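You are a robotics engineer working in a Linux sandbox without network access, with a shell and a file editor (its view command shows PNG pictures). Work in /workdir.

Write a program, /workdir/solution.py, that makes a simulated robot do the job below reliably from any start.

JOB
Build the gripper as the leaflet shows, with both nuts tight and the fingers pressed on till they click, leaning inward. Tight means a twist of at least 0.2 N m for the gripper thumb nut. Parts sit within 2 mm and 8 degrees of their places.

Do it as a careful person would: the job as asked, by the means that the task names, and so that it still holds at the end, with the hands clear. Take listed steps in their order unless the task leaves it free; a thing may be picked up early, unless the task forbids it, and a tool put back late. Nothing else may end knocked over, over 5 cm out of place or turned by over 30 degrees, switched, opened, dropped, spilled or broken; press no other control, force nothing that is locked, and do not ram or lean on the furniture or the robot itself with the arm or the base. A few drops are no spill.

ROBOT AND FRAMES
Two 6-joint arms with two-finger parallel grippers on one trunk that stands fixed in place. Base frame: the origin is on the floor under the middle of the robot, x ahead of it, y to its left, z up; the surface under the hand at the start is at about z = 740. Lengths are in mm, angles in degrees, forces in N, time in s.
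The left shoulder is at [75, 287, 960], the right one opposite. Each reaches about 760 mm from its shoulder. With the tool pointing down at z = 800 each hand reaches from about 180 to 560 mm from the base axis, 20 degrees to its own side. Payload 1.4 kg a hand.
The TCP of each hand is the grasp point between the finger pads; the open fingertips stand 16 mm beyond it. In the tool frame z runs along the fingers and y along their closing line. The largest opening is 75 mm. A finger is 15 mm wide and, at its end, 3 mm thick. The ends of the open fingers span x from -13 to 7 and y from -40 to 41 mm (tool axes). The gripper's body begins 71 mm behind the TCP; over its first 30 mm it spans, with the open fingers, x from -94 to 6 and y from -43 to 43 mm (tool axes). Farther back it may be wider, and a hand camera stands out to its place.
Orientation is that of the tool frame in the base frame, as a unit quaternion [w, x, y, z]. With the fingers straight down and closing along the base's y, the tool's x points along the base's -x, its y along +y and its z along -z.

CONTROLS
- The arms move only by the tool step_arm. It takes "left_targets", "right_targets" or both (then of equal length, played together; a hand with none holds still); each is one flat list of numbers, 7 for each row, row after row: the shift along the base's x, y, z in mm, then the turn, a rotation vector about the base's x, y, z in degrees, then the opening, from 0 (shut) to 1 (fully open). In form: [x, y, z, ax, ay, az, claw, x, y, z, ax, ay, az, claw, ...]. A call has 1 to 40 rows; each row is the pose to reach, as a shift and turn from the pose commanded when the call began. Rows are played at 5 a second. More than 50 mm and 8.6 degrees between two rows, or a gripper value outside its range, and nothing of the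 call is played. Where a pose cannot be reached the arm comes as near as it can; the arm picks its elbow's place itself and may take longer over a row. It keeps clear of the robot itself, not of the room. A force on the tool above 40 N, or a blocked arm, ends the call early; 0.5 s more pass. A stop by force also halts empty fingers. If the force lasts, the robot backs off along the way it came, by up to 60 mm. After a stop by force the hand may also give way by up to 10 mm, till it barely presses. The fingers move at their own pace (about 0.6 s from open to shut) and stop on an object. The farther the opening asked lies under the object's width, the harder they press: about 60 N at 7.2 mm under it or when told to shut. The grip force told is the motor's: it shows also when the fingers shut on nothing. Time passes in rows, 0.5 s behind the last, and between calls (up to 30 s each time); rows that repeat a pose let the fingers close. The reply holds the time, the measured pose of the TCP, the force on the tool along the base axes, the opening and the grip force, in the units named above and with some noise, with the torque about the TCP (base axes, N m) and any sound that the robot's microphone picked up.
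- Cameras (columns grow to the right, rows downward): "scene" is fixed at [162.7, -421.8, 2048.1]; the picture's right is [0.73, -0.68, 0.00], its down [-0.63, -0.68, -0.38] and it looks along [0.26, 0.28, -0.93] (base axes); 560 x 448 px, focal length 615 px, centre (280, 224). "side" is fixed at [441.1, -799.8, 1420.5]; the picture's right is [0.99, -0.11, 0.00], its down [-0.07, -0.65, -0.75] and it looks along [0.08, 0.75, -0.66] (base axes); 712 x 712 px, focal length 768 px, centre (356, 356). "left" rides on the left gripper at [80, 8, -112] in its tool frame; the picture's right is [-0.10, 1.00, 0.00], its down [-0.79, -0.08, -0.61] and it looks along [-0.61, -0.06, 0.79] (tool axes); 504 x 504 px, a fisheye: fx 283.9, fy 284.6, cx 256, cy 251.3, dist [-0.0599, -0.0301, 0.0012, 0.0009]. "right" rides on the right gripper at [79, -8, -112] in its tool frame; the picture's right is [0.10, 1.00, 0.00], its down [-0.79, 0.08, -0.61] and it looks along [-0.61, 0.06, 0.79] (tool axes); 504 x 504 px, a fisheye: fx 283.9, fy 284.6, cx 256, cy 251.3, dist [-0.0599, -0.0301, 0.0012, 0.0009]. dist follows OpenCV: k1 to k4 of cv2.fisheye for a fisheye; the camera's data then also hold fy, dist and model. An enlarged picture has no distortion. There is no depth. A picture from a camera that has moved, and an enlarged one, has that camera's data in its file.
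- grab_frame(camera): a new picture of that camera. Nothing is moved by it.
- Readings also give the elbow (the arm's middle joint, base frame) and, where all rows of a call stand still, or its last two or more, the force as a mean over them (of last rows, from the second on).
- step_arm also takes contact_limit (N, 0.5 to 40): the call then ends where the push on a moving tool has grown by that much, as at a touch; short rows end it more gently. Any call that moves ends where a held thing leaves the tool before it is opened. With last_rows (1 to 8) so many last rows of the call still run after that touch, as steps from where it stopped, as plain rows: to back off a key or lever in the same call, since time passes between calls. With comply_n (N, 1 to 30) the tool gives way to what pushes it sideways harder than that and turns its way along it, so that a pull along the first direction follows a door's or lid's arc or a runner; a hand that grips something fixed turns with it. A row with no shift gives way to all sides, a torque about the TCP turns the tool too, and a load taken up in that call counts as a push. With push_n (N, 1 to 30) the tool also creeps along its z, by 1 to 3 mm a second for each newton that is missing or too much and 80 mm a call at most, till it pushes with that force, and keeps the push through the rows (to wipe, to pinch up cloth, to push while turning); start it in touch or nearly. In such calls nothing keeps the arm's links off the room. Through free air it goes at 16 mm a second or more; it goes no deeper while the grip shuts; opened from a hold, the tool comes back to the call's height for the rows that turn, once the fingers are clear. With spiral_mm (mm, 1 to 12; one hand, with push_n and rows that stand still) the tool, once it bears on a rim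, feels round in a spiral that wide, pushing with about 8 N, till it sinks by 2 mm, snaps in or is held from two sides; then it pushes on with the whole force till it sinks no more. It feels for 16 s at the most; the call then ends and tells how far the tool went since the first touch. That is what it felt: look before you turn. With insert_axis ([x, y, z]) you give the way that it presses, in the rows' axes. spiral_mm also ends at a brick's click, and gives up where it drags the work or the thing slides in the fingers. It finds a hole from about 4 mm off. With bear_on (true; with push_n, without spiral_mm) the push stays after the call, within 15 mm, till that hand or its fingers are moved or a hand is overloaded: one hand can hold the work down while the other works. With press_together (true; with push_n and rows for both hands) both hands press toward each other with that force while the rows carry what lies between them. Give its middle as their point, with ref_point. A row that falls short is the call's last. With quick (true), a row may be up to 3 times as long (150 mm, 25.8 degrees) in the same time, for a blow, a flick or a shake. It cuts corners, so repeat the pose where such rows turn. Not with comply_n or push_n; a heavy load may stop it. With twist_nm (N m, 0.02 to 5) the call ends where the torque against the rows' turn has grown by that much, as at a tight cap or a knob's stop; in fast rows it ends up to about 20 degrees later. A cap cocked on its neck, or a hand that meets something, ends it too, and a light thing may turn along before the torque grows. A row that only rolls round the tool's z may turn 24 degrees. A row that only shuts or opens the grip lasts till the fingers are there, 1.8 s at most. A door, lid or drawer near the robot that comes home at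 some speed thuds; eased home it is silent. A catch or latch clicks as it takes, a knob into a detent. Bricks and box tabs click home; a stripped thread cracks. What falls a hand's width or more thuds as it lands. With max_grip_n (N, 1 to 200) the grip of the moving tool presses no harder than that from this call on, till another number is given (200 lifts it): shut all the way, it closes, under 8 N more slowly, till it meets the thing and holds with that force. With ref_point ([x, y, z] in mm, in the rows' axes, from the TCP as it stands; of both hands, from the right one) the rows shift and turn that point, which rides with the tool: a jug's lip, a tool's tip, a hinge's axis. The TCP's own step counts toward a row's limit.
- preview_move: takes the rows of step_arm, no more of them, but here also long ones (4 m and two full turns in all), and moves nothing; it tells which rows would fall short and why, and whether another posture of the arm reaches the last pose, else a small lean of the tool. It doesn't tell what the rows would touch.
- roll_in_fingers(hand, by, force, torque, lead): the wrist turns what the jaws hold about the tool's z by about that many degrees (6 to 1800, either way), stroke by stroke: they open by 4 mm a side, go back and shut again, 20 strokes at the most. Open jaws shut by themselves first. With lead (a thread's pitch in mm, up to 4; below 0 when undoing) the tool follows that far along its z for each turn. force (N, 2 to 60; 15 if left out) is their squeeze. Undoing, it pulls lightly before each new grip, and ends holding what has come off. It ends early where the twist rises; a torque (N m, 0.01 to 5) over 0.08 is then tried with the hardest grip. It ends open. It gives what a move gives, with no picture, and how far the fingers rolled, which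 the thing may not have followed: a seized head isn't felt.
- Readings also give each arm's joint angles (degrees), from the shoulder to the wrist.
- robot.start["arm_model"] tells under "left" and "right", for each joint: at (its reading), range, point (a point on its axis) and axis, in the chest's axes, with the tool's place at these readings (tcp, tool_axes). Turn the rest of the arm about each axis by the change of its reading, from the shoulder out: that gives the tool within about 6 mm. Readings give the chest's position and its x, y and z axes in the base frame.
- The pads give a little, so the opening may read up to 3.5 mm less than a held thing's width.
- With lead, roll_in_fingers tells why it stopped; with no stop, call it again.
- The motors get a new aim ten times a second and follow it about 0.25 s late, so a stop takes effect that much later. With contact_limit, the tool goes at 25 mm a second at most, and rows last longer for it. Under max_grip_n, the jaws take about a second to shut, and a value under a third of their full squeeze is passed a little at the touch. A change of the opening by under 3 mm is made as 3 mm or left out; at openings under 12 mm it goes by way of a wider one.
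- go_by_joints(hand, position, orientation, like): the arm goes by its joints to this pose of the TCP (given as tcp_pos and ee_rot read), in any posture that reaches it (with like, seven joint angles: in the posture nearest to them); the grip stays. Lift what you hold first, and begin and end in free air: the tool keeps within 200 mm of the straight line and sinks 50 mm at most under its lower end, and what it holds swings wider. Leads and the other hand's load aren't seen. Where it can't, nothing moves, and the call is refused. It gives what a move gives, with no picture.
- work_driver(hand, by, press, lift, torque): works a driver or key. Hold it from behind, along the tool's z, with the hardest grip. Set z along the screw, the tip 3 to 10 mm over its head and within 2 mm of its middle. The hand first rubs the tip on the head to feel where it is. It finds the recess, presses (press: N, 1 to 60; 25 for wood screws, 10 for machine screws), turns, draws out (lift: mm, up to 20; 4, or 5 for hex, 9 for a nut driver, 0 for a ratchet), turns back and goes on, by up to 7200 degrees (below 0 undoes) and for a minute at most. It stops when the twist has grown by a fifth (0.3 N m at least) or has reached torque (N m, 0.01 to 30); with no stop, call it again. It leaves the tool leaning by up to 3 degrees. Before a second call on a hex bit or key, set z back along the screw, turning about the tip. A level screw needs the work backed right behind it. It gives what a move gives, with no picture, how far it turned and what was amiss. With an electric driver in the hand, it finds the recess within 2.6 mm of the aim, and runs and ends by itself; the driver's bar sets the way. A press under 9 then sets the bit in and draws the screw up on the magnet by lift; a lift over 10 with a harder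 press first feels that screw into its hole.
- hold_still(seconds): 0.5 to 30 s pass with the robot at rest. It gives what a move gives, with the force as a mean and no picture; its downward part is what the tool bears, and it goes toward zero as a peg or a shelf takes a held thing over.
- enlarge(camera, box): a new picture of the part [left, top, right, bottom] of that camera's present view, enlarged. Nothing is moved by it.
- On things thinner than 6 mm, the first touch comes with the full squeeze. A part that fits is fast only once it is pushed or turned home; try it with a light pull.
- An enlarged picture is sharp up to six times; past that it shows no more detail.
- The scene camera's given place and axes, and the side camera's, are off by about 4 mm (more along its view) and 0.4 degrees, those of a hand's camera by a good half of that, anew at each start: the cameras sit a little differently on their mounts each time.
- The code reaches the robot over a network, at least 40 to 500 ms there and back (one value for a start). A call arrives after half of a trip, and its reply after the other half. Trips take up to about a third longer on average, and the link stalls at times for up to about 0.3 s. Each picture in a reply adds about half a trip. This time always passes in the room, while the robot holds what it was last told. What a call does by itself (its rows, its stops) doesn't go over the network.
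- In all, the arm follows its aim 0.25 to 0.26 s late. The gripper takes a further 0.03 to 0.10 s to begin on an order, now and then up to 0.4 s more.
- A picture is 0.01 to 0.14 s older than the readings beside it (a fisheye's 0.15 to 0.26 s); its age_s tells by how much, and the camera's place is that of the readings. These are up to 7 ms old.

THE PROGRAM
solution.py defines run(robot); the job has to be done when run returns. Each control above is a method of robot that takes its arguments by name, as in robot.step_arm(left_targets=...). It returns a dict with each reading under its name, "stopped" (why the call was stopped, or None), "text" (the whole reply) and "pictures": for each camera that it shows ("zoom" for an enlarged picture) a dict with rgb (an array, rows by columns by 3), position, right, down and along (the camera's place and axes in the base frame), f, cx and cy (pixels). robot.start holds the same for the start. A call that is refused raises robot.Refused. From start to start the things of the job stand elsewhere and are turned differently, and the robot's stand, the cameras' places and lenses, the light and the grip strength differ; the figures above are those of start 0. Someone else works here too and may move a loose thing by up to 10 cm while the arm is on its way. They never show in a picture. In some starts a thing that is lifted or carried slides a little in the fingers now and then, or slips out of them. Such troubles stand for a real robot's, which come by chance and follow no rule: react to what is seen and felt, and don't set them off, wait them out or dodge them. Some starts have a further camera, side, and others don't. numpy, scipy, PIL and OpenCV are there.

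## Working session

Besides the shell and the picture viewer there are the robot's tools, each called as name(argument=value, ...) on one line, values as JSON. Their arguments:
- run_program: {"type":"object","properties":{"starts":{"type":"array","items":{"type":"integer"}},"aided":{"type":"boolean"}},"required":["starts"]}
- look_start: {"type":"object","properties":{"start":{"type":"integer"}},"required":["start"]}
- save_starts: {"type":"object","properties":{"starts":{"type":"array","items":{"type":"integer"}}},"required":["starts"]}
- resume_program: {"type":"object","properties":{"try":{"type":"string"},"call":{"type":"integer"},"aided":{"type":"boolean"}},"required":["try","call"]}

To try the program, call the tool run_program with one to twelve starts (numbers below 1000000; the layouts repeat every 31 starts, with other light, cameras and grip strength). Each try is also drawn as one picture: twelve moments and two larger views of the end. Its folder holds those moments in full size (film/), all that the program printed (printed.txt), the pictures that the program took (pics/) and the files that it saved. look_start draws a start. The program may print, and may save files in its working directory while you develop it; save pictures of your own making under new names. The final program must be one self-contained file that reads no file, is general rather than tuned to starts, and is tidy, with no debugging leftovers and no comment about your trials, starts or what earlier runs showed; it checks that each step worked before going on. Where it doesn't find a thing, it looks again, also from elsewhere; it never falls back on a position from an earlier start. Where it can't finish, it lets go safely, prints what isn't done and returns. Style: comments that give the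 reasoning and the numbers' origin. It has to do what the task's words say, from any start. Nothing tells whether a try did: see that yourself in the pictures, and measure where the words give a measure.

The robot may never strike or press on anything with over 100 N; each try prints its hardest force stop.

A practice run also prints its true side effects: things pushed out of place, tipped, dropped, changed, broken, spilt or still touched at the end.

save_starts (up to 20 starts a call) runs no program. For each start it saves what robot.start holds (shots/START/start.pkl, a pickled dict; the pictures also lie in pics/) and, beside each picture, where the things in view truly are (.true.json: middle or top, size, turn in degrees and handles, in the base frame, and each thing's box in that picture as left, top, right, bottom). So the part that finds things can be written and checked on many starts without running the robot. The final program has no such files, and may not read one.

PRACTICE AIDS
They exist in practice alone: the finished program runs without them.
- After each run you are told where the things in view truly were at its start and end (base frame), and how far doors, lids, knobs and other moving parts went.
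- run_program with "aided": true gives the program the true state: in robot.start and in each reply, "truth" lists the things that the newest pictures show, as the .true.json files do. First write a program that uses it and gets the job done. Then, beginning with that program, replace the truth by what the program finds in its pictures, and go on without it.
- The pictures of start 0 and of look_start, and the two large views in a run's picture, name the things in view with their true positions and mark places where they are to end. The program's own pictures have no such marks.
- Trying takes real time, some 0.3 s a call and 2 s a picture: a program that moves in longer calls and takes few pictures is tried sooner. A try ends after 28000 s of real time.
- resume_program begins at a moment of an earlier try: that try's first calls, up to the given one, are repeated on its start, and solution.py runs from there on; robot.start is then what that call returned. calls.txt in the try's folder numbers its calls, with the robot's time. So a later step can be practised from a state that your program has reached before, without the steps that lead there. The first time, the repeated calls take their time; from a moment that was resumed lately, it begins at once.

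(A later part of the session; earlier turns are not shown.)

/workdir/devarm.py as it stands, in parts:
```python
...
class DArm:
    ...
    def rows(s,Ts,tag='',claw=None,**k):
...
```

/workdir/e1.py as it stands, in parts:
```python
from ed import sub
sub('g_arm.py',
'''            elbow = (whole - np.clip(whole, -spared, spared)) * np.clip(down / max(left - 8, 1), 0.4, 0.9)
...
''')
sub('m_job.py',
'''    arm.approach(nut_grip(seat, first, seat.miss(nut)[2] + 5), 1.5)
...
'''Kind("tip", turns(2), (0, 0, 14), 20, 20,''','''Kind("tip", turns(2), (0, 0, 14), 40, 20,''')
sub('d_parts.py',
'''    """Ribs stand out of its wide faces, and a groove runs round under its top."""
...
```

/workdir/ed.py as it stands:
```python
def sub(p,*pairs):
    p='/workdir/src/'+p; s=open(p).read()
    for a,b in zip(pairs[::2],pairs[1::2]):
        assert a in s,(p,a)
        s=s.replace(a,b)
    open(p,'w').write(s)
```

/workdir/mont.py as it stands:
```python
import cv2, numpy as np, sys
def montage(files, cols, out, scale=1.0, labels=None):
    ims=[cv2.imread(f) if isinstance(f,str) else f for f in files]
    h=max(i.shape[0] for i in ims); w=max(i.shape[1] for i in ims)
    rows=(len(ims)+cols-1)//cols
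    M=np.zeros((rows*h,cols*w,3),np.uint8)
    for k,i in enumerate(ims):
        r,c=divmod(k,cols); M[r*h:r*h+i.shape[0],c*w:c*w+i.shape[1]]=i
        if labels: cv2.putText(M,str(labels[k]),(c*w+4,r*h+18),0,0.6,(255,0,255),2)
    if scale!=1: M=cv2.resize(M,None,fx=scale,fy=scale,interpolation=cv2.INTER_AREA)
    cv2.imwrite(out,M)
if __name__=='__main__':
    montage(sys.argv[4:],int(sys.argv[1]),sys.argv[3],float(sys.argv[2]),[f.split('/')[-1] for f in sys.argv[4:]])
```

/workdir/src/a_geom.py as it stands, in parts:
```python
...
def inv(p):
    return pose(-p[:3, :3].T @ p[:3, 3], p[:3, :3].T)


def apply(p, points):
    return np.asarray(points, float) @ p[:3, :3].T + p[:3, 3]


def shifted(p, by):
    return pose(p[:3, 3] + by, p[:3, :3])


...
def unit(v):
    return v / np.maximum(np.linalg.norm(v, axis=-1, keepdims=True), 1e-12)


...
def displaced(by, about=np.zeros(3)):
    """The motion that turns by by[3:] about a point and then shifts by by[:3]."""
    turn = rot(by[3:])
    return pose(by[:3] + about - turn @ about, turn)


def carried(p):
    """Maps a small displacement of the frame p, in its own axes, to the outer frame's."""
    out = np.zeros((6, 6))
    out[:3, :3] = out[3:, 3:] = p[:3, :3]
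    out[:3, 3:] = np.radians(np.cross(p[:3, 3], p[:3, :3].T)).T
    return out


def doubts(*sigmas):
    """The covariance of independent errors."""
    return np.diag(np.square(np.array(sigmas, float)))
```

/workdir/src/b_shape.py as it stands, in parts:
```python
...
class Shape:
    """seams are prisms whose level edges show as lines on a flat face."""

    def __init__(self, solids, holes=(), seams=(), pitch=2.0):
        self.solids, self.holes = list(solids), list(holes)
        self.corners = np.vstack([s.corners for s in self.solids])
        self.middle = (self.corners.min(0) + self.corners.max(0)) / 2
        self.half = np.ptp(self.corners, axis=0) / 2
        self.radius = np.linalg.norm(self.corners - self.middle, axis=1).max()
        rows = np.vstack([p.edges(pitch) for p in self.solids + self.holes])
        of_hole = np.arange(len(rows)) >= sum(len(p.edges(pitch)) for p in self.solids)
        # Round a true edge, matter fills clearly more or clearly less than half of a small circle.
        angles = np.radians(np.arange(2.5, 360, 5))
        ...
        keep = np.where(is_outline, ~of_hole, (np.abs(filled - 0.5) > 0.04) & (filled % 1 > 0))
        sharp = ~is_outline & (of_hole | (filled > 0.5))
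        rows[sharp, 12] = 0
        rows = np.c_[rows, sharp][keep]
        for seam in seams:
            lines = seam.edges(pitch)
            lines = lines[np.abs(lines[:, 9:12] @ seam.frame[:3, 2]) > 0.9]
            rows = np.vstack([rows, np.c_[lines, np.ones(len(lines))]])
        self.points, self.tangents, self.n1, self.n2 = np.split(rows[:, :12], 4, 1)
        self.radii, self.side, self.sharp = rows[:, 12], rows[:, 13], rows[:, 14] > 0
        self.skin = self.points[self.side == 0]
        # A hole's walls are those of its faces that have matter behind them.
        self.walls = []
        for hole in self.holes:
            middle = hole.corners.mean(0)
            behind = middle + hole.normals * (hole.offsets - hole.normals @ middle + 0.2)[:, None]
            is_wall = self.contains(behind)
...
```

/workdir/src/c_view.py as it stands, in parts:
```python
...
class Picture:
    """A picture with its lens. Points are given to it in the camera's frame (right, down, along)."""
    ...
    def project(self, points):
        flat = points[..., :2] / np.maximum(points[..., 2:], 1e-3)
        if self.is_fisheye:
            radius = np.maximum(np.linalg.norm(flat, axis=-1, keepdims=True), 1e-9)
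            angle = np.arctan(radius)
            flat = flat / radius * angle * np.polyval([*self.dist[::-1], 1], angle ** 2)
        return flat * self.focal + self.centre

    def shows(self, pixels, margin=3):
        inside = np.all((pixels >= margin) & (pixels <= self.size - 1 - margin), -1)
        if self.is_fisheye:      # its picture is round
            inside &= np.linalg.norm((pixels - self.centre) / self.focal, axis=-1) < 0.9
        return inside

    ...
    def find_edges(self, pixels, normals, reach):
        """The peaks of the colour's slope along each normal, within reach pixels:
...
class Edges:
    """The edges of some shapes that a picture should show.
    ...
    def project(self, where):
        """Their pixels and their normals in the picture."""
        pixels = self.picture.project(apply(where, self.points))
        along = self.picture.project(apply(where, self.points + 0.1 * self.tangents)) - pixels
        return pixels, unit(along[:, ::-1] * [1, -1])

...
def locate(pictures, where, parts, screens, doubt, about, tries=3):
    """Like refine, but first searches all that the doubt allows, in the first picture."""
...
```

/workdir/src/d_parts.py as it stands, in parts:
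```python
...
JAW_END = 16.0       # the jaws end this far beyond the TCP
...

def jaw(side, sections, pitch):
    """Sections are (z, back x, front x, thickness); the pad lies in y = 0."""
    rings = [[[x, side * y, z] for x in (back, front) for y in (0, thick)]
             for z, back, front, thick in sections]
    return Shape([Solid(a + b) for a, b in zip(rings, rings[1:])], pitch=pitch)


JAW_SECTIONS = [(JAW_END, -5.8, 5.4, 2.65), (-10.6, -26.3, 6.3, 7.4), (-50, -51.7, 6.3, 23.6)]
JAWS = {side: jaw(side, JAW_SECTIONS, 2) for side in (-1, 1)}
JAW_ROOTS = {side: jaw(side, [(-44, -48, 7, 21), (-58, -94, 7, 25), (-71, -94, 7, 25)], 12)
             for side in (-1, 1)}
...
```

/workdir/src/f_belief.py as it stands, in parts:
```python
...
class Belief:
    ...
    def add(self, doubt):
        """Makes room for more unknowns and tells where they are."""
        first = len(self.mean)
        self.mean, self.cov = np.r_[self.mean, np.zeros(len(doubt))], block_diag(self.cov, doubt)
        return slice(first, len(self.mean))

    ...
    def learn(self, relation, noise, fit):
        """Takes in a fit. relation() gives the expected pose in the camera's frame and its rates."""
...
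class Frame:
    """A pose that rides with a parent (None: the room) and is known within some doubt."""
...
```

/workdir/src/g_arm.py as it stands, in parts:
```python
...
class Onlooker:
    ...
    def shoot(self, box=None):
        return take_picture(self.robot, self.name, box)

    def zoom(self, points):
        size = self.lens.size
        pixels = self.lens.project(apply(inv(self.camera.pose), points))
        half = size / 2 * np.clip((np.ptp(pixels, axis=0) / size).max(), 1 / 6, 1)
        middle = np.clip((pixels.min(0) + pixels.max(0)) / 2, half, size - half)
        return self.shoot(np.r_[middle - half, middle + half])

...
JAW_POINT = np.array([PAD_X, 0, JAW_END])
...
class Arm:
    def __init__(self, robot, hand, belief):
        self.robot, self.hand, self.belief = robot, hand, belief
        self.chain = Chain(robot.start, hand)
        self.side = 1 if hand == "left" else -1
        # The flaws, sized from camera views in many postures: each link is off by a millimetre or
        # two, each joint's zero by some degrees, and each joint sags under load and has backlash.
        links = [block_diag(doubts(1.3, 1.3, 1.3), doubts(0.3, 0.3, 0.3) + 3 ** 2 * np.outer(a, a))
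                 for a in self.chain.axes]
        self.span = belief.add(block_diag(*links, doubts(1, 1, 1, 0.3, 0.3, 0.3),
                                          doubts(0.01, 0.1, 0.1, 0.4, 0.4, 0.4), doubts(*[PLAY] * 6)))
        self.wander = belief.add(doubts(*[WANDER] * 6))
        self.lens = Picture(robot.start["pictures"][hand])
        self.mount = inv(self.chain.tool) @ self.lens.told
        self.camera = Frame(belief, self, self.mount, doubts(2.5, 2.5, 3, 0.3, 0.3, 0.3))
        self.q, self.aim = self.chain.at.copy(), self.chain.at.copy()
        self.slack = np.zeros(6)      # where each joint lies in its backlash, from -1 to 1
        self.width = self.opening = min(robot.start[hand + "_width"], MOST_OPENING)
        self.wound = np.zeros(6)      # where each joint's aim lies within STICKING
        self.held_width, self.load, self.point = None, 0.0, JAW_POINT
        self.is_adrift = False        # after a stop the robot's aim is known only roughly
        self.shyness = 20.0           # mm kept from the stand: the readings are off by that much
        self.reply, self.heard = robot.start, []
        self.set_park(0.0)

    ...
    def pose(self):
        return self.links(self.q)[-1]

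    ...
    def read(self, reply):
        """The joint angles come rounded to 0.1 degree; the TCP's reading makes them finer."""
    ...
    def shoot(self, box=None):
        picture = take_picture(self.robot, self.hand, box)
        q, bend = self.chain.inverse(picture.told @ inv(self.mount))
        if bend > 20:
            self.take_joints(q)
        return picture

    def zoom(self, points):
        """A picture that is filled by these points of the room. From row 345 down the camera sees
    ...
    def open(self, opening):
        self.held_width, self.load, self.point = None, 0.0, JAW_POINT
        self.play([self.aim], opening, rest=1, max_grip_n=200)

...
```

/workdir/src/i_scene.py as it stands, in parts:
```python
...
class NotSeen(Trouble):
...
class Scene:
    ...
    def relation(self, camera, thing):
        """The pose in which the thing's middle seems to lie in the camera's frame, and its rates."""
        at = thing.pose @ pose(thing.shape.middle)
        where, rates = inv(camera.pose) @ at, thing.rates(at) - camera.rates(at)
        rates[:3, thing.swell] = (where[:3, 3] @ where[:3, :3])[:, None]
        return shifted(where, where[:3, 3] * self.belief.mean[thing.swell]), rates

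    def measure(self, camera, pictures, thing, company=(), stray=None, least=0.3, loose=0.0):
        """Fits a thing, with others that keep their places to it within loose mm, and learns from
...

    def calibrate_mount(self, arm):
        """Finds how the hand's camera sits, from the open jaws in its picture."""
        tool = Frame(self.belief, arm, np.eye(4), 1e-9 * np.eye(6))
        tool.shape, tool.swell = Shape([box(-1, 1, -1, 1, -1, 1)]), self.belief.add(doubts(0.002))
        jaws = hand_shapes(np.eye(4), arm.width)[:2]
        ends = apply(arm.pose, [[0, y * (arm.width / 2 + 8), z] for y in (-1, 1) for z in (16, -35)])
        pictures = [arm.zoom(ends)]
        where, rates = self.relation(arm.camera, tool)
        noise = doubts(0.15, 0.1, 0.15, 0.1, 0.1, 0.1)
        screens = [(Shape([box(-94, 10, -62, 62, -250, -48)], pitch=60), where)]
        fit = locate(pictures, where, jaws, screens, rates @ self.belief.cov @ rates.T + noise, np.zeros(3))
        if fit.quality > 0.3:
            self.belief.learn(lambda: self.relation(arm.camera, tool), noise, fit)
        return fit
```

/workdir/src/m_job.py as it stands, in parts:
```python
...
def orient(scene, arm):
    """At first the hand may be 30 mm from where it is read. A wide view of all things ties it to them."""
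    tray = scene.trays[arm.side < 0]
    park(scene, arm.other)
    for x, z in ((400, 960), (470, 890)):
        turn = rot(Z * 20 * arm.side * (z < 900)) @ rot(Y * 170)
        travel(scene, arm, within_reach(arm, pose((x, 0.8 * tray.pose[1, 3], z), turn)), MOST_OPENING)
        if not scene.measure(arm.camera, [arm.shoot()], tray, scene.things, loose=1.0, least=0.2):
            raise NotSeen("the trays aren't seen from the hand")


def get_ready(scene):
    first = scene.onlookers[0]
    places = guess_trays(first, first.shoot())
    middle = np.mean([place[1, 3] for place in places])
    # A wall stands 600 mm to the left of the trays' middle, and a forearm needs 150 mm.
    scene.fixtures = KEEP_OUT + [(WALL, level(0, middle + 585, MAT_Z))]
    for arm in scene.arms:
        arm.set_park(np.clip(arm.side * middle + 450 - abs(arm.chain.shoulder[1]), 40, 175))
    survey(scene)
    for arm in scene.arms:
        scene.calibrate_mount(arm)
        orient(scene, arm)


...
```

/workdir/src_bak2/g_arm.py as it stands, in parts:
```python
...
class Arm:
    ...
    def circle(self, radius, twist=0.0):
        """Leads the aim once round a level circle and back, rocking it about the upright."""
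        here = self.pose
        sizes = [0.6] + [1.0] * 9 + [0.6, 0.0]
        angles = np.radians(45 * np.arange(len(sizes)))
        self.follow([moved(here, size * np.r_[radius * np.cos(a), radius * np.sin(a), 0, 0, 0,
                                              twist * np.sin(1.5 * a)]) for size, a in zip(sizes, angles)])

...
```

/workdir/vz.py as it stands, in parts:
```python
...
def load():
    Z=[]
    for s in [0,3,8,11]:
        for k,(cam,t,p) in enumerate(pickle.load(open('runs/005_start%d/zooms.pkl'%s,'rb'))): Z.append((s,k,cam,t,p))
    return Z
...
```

View /workdir/pics/m.png

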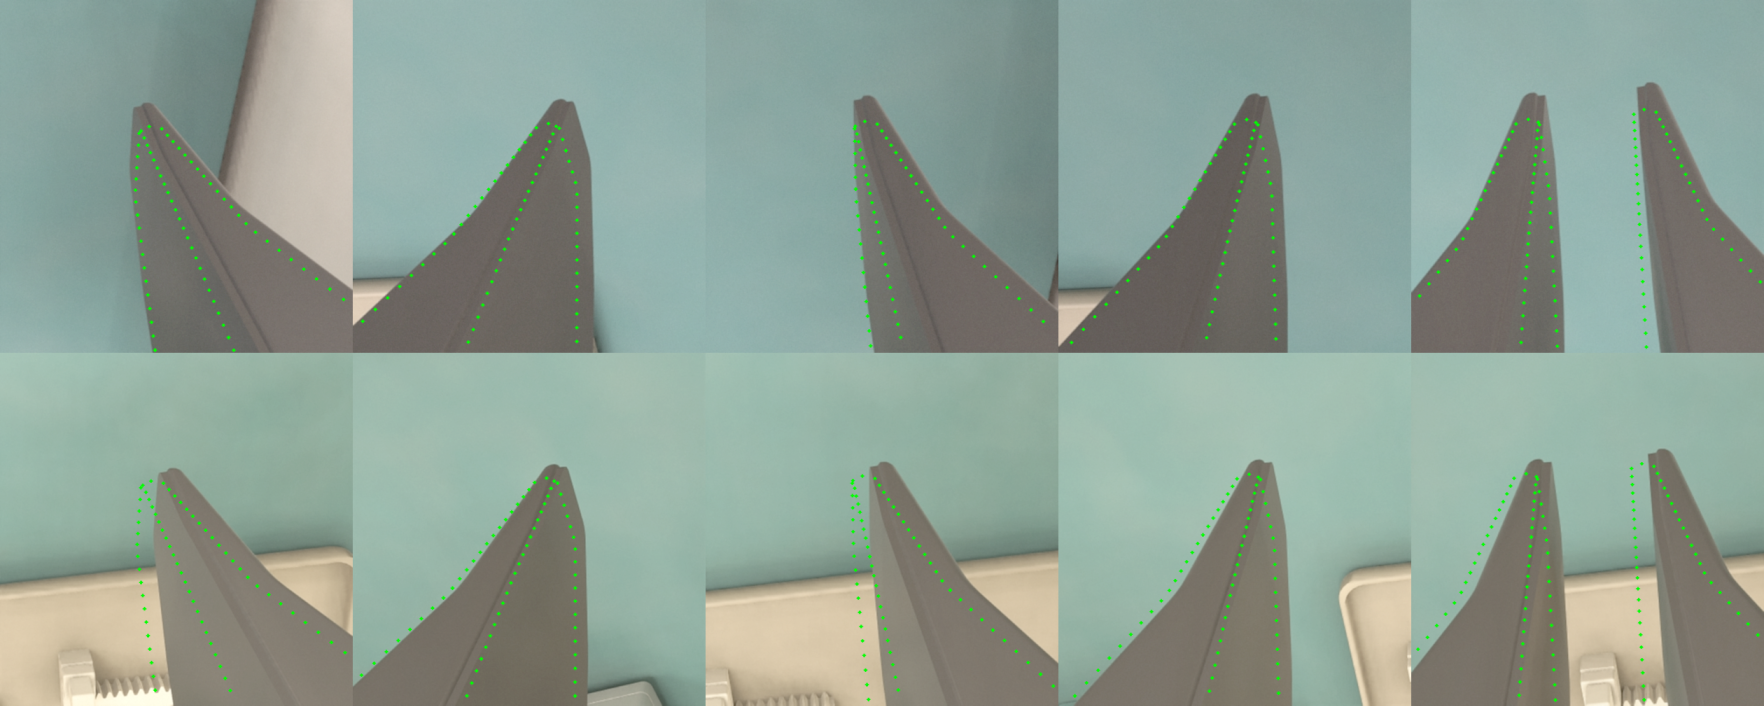

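```bash
cd /workdir; sed -n 1,86p src/b_shape.py
```

```text
from a_geom import *
# ---------------------------------------------------------------------------------------------
# Shapes: convex prisms, less convex holes. A shape knows its edges, to be fitted to pictures,
# and its volume, to tell what it hides and what it would touch.
# ---------------------------------------------------------------------------------------------
class Solid:
    """The convex hull of some corners."""

    def __init__(self, corners):
        self.corners = np.array(corners, float)
        planes = np.unique(np.round(ConvexHull(self.corners).equations, 5), axis=0)
        self.normals, self.offsets = planes[:, :3], -planes[:, 3]

    def depth(self, points):
        """How far points lie inside; negative outside."""
        return np.min(self.offsets - points @ self.normals.T, -1)

    def crossing(self, start, ways, grow):
        """Where the rays start + t * ways enter and leave the solid, grown by so many mm."""
        rate = ways @ self.normals.T
        rate = np.where(np.abs(rate) < 1e-9, 1e-9, rate)
        t = (self.offsets + grow - self.normals @ start) / rate
        return np.where(rate < 0, t, -np.inf).max(1), np.where(rate > 0, t, np.inf).min(1)

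    def edges(self, pitch):
        """Rows of [point, tangent, normal, other normal, radius, side]. side is +-1 for the two
        outlines of a cylinder, whose point lies on the axis, and 0 for a true edge."""
        on_face = np.abs(self.corners @ self.normals.T - self.offsets) < 0.01
        rows = []
        for i, j in zip(*np.triu_indices(len(self.corners), 1)):
            faces = self.normals[on_face[i] & on_face[j]]
            if len(faces) == 2:
                rows += edge_rows(self.corners[i], self.corners[j], *faces, pitch)
        return np.array(rows)


def edge_rows(a, b, n1, n2, pitch, radius=0.0, side=0):
    count = max(1, int(round(norm(b - a) / pitch + 0.01)))
    return [np.r_[a + s * (b - a), unit(b - a), n1, n2, radius, side]
            for s in (np.arange(count) + 0.5) / count]


class Prism(Solid):
    """A convex outline (counter-clockwise) drawn out from z0 to z1.

    corner and fillet are the radii of its upright and of its level edges; frame places it."""

    def __init__(self, outline, z0, z1, corner=0.0, fillet=0.0, frame=np.eye(4), is_round=False):
        super().__init__(apply(frame, [[*p, z] for z in (z0, z1) for p in outline]))
        self.outline, self.z0, self.z1 = np.array(outline, float), z0, z1
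        self.corner, self.fillet, self.frame, self.is_round = corner, fillet, frame, is_round

    def edges(self, pitch):
        ring = np.c_[self.outline, np.zeros(len(self.outline))]
        sides = np.cross(unit(np.roll(ring, -1, 0) - ring), Z)
        low, high = Z * (self.z0 + self.fillet), Z * (self.z1 - self.fillet)
        rows = []
        for i, (a, b, n) in enumerate(zip(ring, np.roll(ring, -1, 0), sides)):
            trim = unit(b - a) * self.corner
            for z, up in ((self.z0, -Z), (self.z1, Z)):
                rows += edge_rows(a + trim + Z * z, b - trim + Z * z, n, up, pitch, self.fillet)
            if not self.is_round:
                rows += edge_rows(a + low, a + high, sides[i - 1], n, pitch, self.corner)
        if self.is_round:
            middle = ring.mean(0)
            radius = sides[0] @ (ring[0] - middle)
            for side in (-1, 1):
                rows += edge_rows(middle + low, middle + high, X, X, pitch, radius, side)
        rows = np.array(rows)
        rows[:, :3] = apply(self.frame, rows[:, :3])
        rows[:, 3:12] = (rows[:, 3:12].reshape(-1, 3) @ self.frame[:3, :3].T).reshape(-1, 9)
        return rows


def box(x0, x1, y0, y1, z0, z1, corner=0.0, fillet=0.0, frame=np.eye(4)):
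    return Prism([[x0, y0], [x1, y0], [x1, y1], [x0, y1]], z0, z1, corner, fillet, frame)


def cylinder(x, y, diameter, z0, z1, fillet=0.0):
    count = int(np.clip(2 * diameter, 16, 40))
    angles = np.arange(count) * 2 * np.pi / count
    radius = diameter / 2 / np.cos(np.pi / count)
    outline = np.c_[x + radius * np.cos(angles), y + radius * np.sin(angles)]
    return Prism(outline, z0, z1, 0.0, fillet, is_round=True)
```

```bash
cd /workdir; python - <<'EOF'
from ed import sub
sub('b_shape.py','''    """seams are prisms whose level edges show as lines on a flat face."""

    def __init__(self, solids, holes=(), seams=(), pitch=2.0):
''','''    """seams are prisms whose level edges show as lines on a flat face. stress tells how many
    times each point of an edge is to count in a fit."""

    def __init__(self, solids, holes=(), seams=(), pitch=2.0, stress=lambda points: 1):
''','''        self.points, self.tangents, self.n1''','''        rows = np.repeat(rows, stress(rows[:, :3]), 0)
        self.points, self.tangents, self.n1''')
sub('d_parts.py','''def jaw(side, sections, pitch):''','''def jaw(side, sections, **options):''',
'''zip(rings, rings[1:])], pitch=pitch)''','''zip(rings, rings[1:])], **options)''',
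'''jaw(side, JAW_SECTIONS, 2)''','''jaw(side, JAW_SECTIONS)''','''(-71, -94, 7, 25)], 12)''','''(-71, -94, 7, 25)], pitch=12)''')
EOF
cat > an25.py <<'EOF'
import sys
from dev import *
from mont import montage
ims=[]
def J(w,sec=JAW_SECTIONS,k=8):
    return [(jaw(s,sec,pitch=1,stress=lambda p:np.where((p[:,2]>15.9)&(p[:,0]>sec[0][2]-0.1),k,1)),pose(Y*s*w/2)) for s in (-1,1)]
allr=[]
for s in (996,1002,993,0):
    D=pickle.load(open('runs/029_start%d/cal.pkl'%s,'rb'))
    for h in (0,5):
        for grp in ((0,1),(2,3),(4,)):
            hand,w,ss,d,mount=D[h+grp[0]]; pics=[Picture(D[h+g][3]) for g in grp]
            at=pose(JAW_POINT); where=inv(mount)@at; jaws=[(sh,inv(at)@p) for sh,p in J(w)]
            R=carried(inv(at)@mount); dbt=R@doubts(2.5,2.5,3,.3,.3,.3)@R.T
            f=locate(pics,where,jaws,[],dbt,np.zeros(3))
            cov=np.linalg.inv(np.linalg.inv(dbt)+f.information)
            print(s,hand,w,'q %.2f n %d'%(f.quality,f.count),f.offset,'sd',np.sqrt(np.diag(cov)))
            if grp==(0,1): allr.append(f.offset)
            if s in(996,1002) and h==0:
              for pic in pics:
                im=cv2.cvtColor(pic.rgb,cv2.COLOR_RGB2BGR); im=(255*(im/255.)**0.6).astype(np.uint8); e=Edges(pic,f.where,jaws,[]); px,_=e.project(f.where)
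                for p in px: cv2.circle(im,tuple(int(v*4) for v in p),5,(0,255,0),-1,cv2.LINE_AA,2)
                ims.append(im)
print(np.mean(allr,0),np.std(allr,0))
montage(ims,5,'pics/m.png',0.7)
EOF
python an25.py
```

```text
996 left 75.0 q 0.46 n 328 [-0.54  0.58  7.6  -0.14  1.37 -0.14] sd [0.02 0.01 0.04 0.02 0.03 0.03]
996 left 40.0 q 0.31 n 313 [ 1.95  0.17  2.79 -0.25  0.98 -0.24] sd [0.03 0.01 0.06 0.02 0.04 0.03]
996 left 12.0 q 0.52 n 264 [0.28 0.65 6.19 0.11 1.61 0.1 ] sd [0.11 0.02 0.19 0.03 0.07 0.06]
996 right 75.0 q 0.52 n 310 [-2.39  0.42  4.75 -0.25  1.31  0.16] sd [0.02 0.01 0.04 0.03 0.04 0.03]
996 right 40.0 q 0.56 n 306 [-2.29  0.35  4.59 -0.33  1.37  0.11] sd [0.03 0.01 0.05 0.02 0.04 0.03]
996 right 12.0 q 0.60 n 250 [-1.4   0.28  2.91 -0.39  1.46  0.16] sd [0.11 0.02 0.19 0.03 0.06 0.07]
1002 left 75.0 q 0.52 n 283 [ 0.06  0.75 -3.11  0.01  1.24 -0.03] sd [0.02 0.01 0.03 0.03 0.04 0.03]
1002 left 40.0 q 0.59 n 278 [ 0.23  0.76 -3.38 -0.01  1.28 -0.1 ] sd [0.03 0.01 0.05 0.02 0.04 0.03]
1002 left 12.0 q 0.60 n 232 [ 1.02  0.86 -4.75  0.07  1.37 -0.1 ] sd [0.1  0.02 0.17 0.04 0.07 0.07]
1002 right 75.0 q 0.28 n 294 [-0.6   0.61 -0.55 -0.15 -0.35 -0.11] sd [0.02 0.01 0.04 0.02 0.04 0.03]
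1002 right 40.0 q 0.39 n 296 [-1.08  1.41  0.76 -0.22  0.61 -0.81] sd [0.03 0.01 0.05 0.02 0.04 0.03]
1002 right 12.0 q 0.40 n 235 [ 1.65  1.03 -4.73  0.01  0.45  0.74] sd [0.11 0.02 0.18 0.04 0.07 0.07]
993 left 75.0 q 0.47 n 287 [-0.02 -1.3  -1.89  0.43  1.06  0.69] sd [0.02 0.01 0.03 0.02 0.04 0.03]
993 left 40.0 q 0.54 n 283 [ 0.27 -1.43 -1.97  0.03  1.34  0.02] sd [0.03 0.01 0.05 0.02 0.04 0.03]
993 left 12.0 q 0.56 n 235 [ 0.7  -1.38 -2.72  0.49  0.87  0.17] sd [0.1  0.02 0.17 0.04 0.07 0.07]
993 right 75.0 q 0.52 n 304 [0.69 0.1  1.12 0.02 1.61 0.36] sd [0.02 0.01 0.03 0.03 0.04 0.03]
993 right 40.0 q 0.56 n 304 [0.69 0.1  1.11 0.02 1.61 0.42] sd [0.03 0.01 0.05 0.02 0.03 0.03]
993 right 12.0 q 0.49 n 245 [ 1.7  -0.07 -0.81  0.01  1.69  0.42] sd [0.11 0.02 0.18 0.03 0.07 0.07]
0 left 75.0 q 0.50 n 301 [ 2.04  2.1  -0.12 -0.21  1.63  0.17] sd [0.02 0.01 0.03 0.03 0.04 0.03]
0 left 40.0 q 0.55 n 298 [ 2.19  2.11 -0.39 -0.21  1.62  0.18] sd [0.03 0.01 0.05 0.02 0.04 0.03]
0 left 12.0 q 0.62 n 247 [ 2.75  2.22 -1.4  -0.24  1.77  0.05] sd [0.1  0.02 0.17 0.03 0.07 0.06]
0 right 75.0 q 0.50 n 303 [ 2.65 -0.63 -0.29  0.49  1.69  0.66] sd [0.02 0.01 0.03 0.03 0.04 0.03]
0 right 40.0 q 0.52 n 303 [ 2.55 -0.68 -0.3   0.27  1.53  0.4 ] sd [0.03 0.01 0.05 0.02 0.04 0.03]
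0 right 12.0 q 0.54 n 248 [ 3.21 -0.73 -1.48  0.04  1.64  0.26] sd [0.1  0.02 0.18 0.04 0.08 0.07]
[0.24 0.33 0.94 0.03 1.2  0.22] [1.48 0.94 3.32 0.27 0.62 0.3 ]
```

```bash
cd /workdir; cat > an26.py <<'EOF'
import sys
from dev import *
from mont import montage
from scipy.optimize import least_squares
# silhouette model: polylines. p = back0, thick0, zk, backk, frontk, thickk, back2, front2, thick2
def lines(p,s,w):
    b0,t0,zk,bk,fk,tk,b2,f2,t2,zb=p; f0=5.4; L=[]
    def seg(a,b,n,u0=0,u1=1):
        a,b=np.array(a,float),np.array(b,float)
        for u in u0+(u1-u0)*(np.arange(n)+.5)/n: L.append(np.r_[a+u*(b-a),unit(b-a)])
    seg((f0,0,16),(f0,t0,16),12,0.1,0.85)           # end
    seg((f0,t0,16),(fk,tk,zk),24,0.05,0.95)        # outer
    seg((fk,tk,zk),(f2,t2,-50),20,0.05,0.6)
    seg((f0,0,16),(b0,0,16),10,0.1,0.9)
    seg((b0,0,16),(bk,0,zb),20,0.05,0.95)
    seg((bk,0,zb),(b2,0,-50),12,0.05,0.5)
    L=np.array(L); L[:,1]=s*(L[:,1]+w/2); L[:,4]*=s; return L
p=np.array([-5.8,2.65,-10.6,-26.3,6.3,7.4,-51.7,6.3,23.6,-10.6]); p0=p.copy(); sp=np.array([2,.5,3,3,1,1,5,1,3,.01])
init={(996,0):(-.5,.6,7.6),(996,5):(-2.4,.4,4.7),(1002,0):(0,.75,-3.1),(993,0):(0,-1.3,-1.9),(993,5):(.7,.1,1.1),(0,0):(2,2.1,0),(0,5):(2.6,-.6,-.3)}
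sets=[]; at=pose(JAW_POINT)
for (s,h),o in init.items():
    D=pickle.load(open('runs/029_start%d/cal.pkl'%s,'rb'))[h:h+5]
    R=carried(inv(at)@D[0][4]); dbt=R@doubts(2.5,2.5,3,.3,.3,.3)@R.T
    sets.append(([(Picture(d[3]),d[1],d[2][0]) for d in D[:4]],D[0][4],np.linalg.inv(np.linalg.cholesky(dbt))))
x=np.r_[p,np.ravel([np.r_[o,0,1.3,0] for o in init.values()])]
def proj(x,k,pic,w,s):
    L=lines(x[:10],s,w); where=inv(sets[k][1])@at@displaced(x[10+6*k:16+6*k])@inv(at)
    a=pic.project(apply(where,L[:,:3])); b=pic.project(apply(where,L[:,:3]+.1*L[:,3:]))
    return a,unit((b-a)[:,::-1]*[1,-1])
for spread in (5,4,3,2,2,1.5,1.5):
    obs=[]
    for k,(pics,_,_) in enumerate(sets):
        for pic,w,s in pics:
            a,n=proj(x,k,pic,w,s); ok=pic.shows(a,8); off,st=pic.find_edges(a,n,int(2.5*spread+1)); odds=st**2*np.exp(-.5*(off/spread)**2); t=odds.sum(1)
            obs.append((k,pic,w,s,a+n*((odds*off).sum(1)/np.maximum(t,1e-9))[:,None],n,ok*t/(t+.15)))
    def res(x):
        r=[np.sum((proj(x,k,pic,w,s)[0]-tgt)*n,1)*np.sqrt(tr)/1.5 for k,pic,w,s,tgt,n,tr in obs]
        return np.concatenate(r+[(x[:10]-p0)/sp]+[W@x[10+6*k:16+6*k] for k,(_,_,W) in enumerate(sets)])
    r=least_squares(res,x,max_nfev=4); x=r.x
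    print(spread,x[:10],'rms px',1.5*np.sqrt(np.mean(r.fun**2)),'trust',np.mean([o[-1].mean() for o in obs]))
print(x[10:].reshape(-1,6), x[10:].reshape(-1,6).mean(0))
ims=[]
for k in (0,5):
  for pic,w,s in sets[k][0]:
    im=cv2.cvtColor(pic.rgb,cv2.COLOR_RGB2BGR); im=(255*(im/255.)**0.6).astype(np.uint8)
    for q in proj(x,k,pic,w,s)[0]: cv2.circle(im,tuple(int(v*4) for v in q),4,(0,255,0),-1,cv2.LINE_AA,2)
    ims.append(im)
montage(ims,4,'pics/m.png',0.85)
EOF
time python an26.py
```

```text
5 [ -5.98   2.83 -11.53 -28.42   5.71   7.57 -51.7    6.11  23.2  -10.6 ] rms px 0.7805984551079841 trust 0.61948544
4 [ -5.99   2.86 -11.37 -28.55   5.66   7.55 -51.7    6.28  23.06 -10.6 ] rms px 0.7069357312210293 trust 0.6135151
3 [ -5.93   2.87 -11.32 -28.53   5.62   7.57 -51.7    6.23  23.12 -10.6 ] rms px 0.6773259706970745 trust 0.6097942
2 [ -5.89   2.87 -11.26 -28.52   5.6    7.56 -51.7    6.21  23.14 -10.6 ] rms px 0.646892607539215 trust 0.59976816
2 [ -5.88   2.87 -11.24 -28.52   5.59   7.56 -51.7    6.23  23.12 -10.6 ] rms px 0.6435717391153674 trust 0.60012645
1.5 [ -5.88   2.85 -11.22 -28.57   5.57   7.56 -51.7    6.21  23.11 -10.6 ] rms px 0.5852654544203282 trust 0.5862824
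1.5 [ -5.89   2.84 -11.21 -28.59   5.55   7.56 -51.7    6.2   23.11 -10.6 ] rms px 0.5678077179235897 trust 0.5851768
[[-0.58  0.58  7.39 -0.12  0.16 -0.12]
 [-2.48  0.36  4.61 -0.41 -0.04 -0.04]
 [-0.05  0.74 -3.25  0.02 -0.25 -0.02]
 [ 0.07 -1.44 -1.91  0.06 -0.08  0.13]
 [ 0.57  0.1   0.98  0.03  0.19  0.33]
 [ 1.94  2.09 -0.31 -0.17  0.15  0.19]
 [ 2.47 -0.69 -0.47  0.29  0.16  0.4 ]] [ 0.28  0.25  1.01 -0.04  0.04  0.12]
real	0m35.447s
user	0m35.312s
sys	0m0.108s
```

View /workdir/pics/m.png

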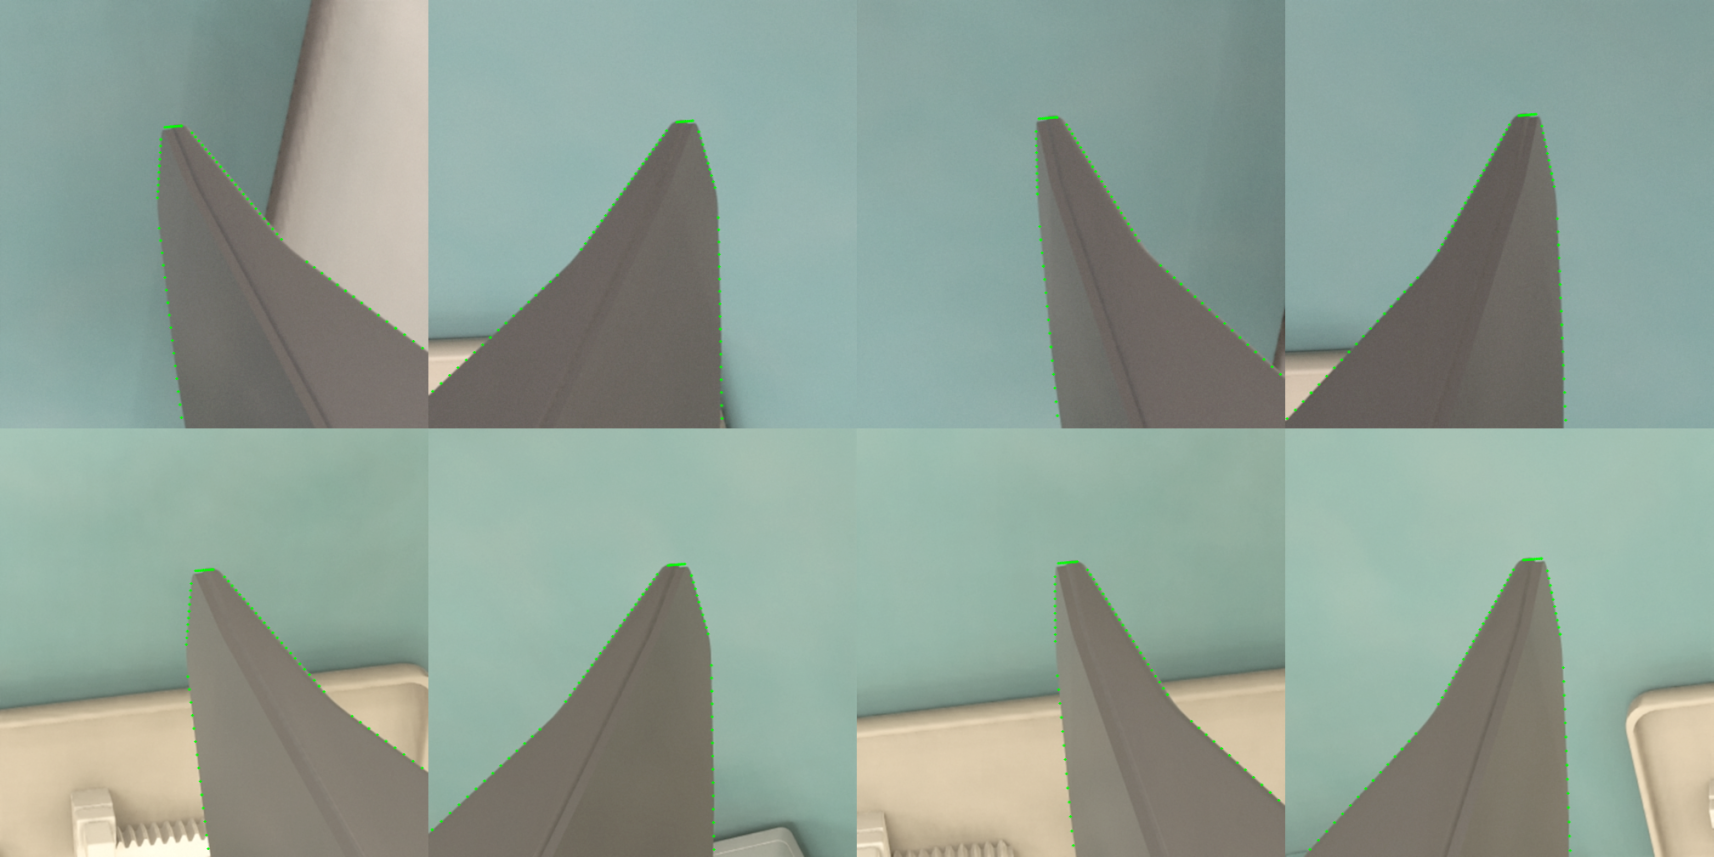

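```bash
cd /workdir; python - <<'EOF'
from ed import sub
sub('d_parts.py','''JAW_SECTIONS = [(JAW_END, -5.8, 5.4, 2.65), (-10.6, -26.3, 6.3, 7.4), (-50, -51.7, 6.3, 23.6)]
JAWS = {side: jaw(side, JAW_SECTIONS) for side in (-1, 1)}
''','''def jaw_stress(points):
    """Only the short edge at its end tells how far out a jaw is; the pad's front edge hardly shows."""
    x, y, z = points.T
    return np.where(x < 5.3, 1, np.where(z > JAW_END - 0.1, 8, np.abs(y) > 0.1))


JAW_SECTIONS = [(JAW_END, -5.9, 5.4, 2.85), (-11.2, -29.1, 5.55, 7.55), (-50, -51.7, 6.2, 23.1)]
JAWS = {side: jaw(side, JAW_SECTIONS) for side in (-1, 1)}
JAW_OUTLINES = {side: jaw(side, JAW_SECTIONS, pitch=1, stress=jaw_stress) for side in (-1, 1)}
''')
s=open('src/i_scene.py').read(); i=s.index('    def calibrate_mount')
s=s[:i]+'''    def calibrate_mount(self, arm):
        """Finds how the hand's camera sits, from the ends of the open jaws in its pictures."""
        ends = Frame(self.belief, arm, pose(JAW_POINT), 1e-9 * np.eye(6))
        ends.shape, ends.swell = Shape([box(-1, 1, -1, 1, -1, 1)]), self.belief.add(doubts(0.001))
        jaws = [(shape, pose(Y * side * arm.width / 2 - JAW_POINT)) for side, shape in JAW_OUTLINES.items()]
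        pictures = [arm.zoom(apply(arm.pose, [[0, side * arm.width / 2, z] for z in (0, 20)])) for side in (-1, 1)]
        where, rates = self.relation(arm.camera, ends)
        noise = doubts(0.1, 0.1, 0.15, 0.3, 0.3, 0.3)
        doubt = rates @ self.belief.cov @ rates.T + noise
        # One jaw alone tells little of the distance, so the search begins at several.
        fits = [locate(pictures, shifted(where, mm * unit(where[:3, 3])), jaws, [], doubt, np.zeros(3))
                for mm in (-8, -4, 0, 4, 8)]
        fit = max(fits, key=lambda fit: fit.quality)
        note("MOUNT", arm.hand, [round(f.quality, 2) for f in fits], gap(np.eye(4), inv(where) @ fit.where))
        arm.is_calibrated = fit.quality > 0.55
        if arm.is_calibrated:
            self.belief.learn(lambda: self.relation(arm.camera, ends), noise, fit)


def note(*words):
    pass
'''
open('src/i_scene.py','w').write(s)
sub('g_arm.py','doubts(2.5, 2.5, 3, 0.3, 0.3, 0.3))\n','doubts(2.5, 2.5, 4, 0.3, 0.3, 0.3))\n        self.is_calibrated = False\n')
sub('m_job.py','''        if not scene.measure(arm.camera, [arm.shoot()], tray, scene.things, loose=1.0, least=0.2):
            raise NotSeen("the trays aren't seen from the hand")
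''','''        if not arm.is_calibrated:
            scene.calibrate_mount(arm)
        if not scene.measure(arm.camera, [arm.shoot()], tray, scene.things, loose=1.0, least=0.2):
            raise NotSeen("the trays aren't seen from the hand")
    if not arm.is_calibrated:
        raise NotSeen(f"the {arm.hand} jaws aren't seen")
''','''        scene.calibrate_mount(arm)
        orient(scene, arm)
''','''        if not arm.is_calibrated:
            scene.calibrate_mount(arm)
        orient(scene, arm)
''')
EOF
cat > an27.py <<'EOF'
from dev import *
import dev
class R: pass
for s in (996,1002,993,0):
    D=pickle.load(open('runs/029_start%d/cal.pkl'%s,'rb'))
    r=R(); r.start=pickle.load(open('shots/0/start.pkl','rb'))
    for h in (0,1):
      for o in (0,2):
        sc=Scene(r); arm=sc.arms[h]; pics=[Picture(D[5*h+o+1][3]),Picture(D[5*h+o][3])]; arm.zoom=lambda p:pics.pop(0); arm.width=D[5*h+o][1]
        import i_scene; i_scene.note=lambda *w:print(s,arm.width,*w)
        t=time.process_time(); sc.calibrate_mount(arm)
        print('    ',gap(inv(arm.mount)@pose(JAW_POINT),inv(arm.camera.local)@pose(JAW_POINT))[:3]@inv(arm.mount)[:3,:3],'%.1f s'%(time.process_time()-t))
EOF
python an27.py
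```

```text
996 75.0 MOUNT left [0.7, 0.7, 0.7, 0.7, 0.7] [-0.69  0.27  7.13 -0.04  0.26 -0.  ]
     [-0.69  0.27  7.11] 0.2 s
996 40.0 MOUNT left [0.71, 0.71, 0.71, 0.71, 0.71] [-0.71  0.26  7.13 -0.05  0.26 -0.02]
     [-0.71  0.26  7.1 ] 0.2 s
996 75.0 MOUNT right [0.79, 0.79, 0.79, 0.79, 0.41] [-3.29 -0.07  4.61 -0.31  0.04  0.19]
     [-3.29 -0.07  4.6 ] 0.2 s
996 40.0 MOUNT right [0.77, 0.77, 0.77, 0.77, 0.77] [-3.26 -0.13  4.54 -0.35  0.01  0.17]
     [-3.25 -0.13  4.52] 0.2 s
1002 75.0 MOUNT left [0.41, 0.55, 0.74, 0.74, 0.43] [ 0.11  0.43 -3.37  0.03 -0.18  0.03]
     [ 0.11  0.43 -3.36] 0.2 s
1002 40.0 MOUNT left [0.77, 0.77, 0.77, 0.77, 0.41] [ 0.21  0.47 -3.53  0.1  -0.15  0.1 ]
     [ 0.21  0.47 -3.52] 0.2 s
1002 75.0 MOUNT right [0.36, 0.46, 0.77, 0.79, 0.78] [-1.08  1.09  2.2   0.23  0.28  0.37]
     [-1.08  1.08  2.19] 0.2 s
1002 40.0 MOUNT right [0.5, 0.54, 0.66, 0.68, 0.68] [-1.14  1.03  1.64  0.14 -0.18  0.21]
     [-1.14  1.03  1.63] 0.2 s
993 75.0 MOUNT left [0.74, 0.74, 0.48, 0.74, 0.74] [-0.45 -1.49 -2.42  0.11 -0.06  0.03]
     [-0.45 -1.49 -2.41] 0.2 s
993 40.0 MOUNT left [0.75, 0.75, 0.75, 0.75, 0.75] [-0.46 -1.48 -2.45  0.14 -0.08  0.05]
     [-0.46 -1.47 -2.44] 0.2 s
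993 75.0 MOUNT right [0.75, 0.36, 0.75, 0.75, 0.75] [-0.55  1.42  0.81  0.18  0.19  0.44]
     [-0.55  1.42  0.8 ] 0.2 s
993 40.0 MOUNT right [0.76, 0.76, 0.76, 0.76, 0.76] [-0.61  1.39  0.94  0.13  0.21  0.39]
     [-0.61  1.39  0.94] 0.2 s
0 75.0 MOUNT left [0.74, 0.73, 0.74, 0.39, 0.4] [ 1.97  2.07 -0.23 -0.2   0.23  0.14]
     [ 1.96  2.07 -0.23] 0.2 s
0 40.0 MOUNT left [0.74, 0.74, 0.74, 0.74, 0.36] [ 2.06  2.1  -0.4  -0.16  0.24  0.2 ]
     [ 2.05  2.09 -0.4 ] 0.2 s
0 75.0 MOUNT right [0.73, 0.73, 0.73, 0.73, 0.73] [ 2.6  -0.62 -0.43  0.49  0.31  0.67]
     [ 2.59 -0.62 -0.43] 0.2 s
0 40.0 MOUNT right [0.71, 0.71, 0.71, 0.71, 0.71] [ 2.45 -0.67 -0.34  0.28  0.2   0.39]
     [ 2.45 -0.67 -0.34] 0.2 s
```

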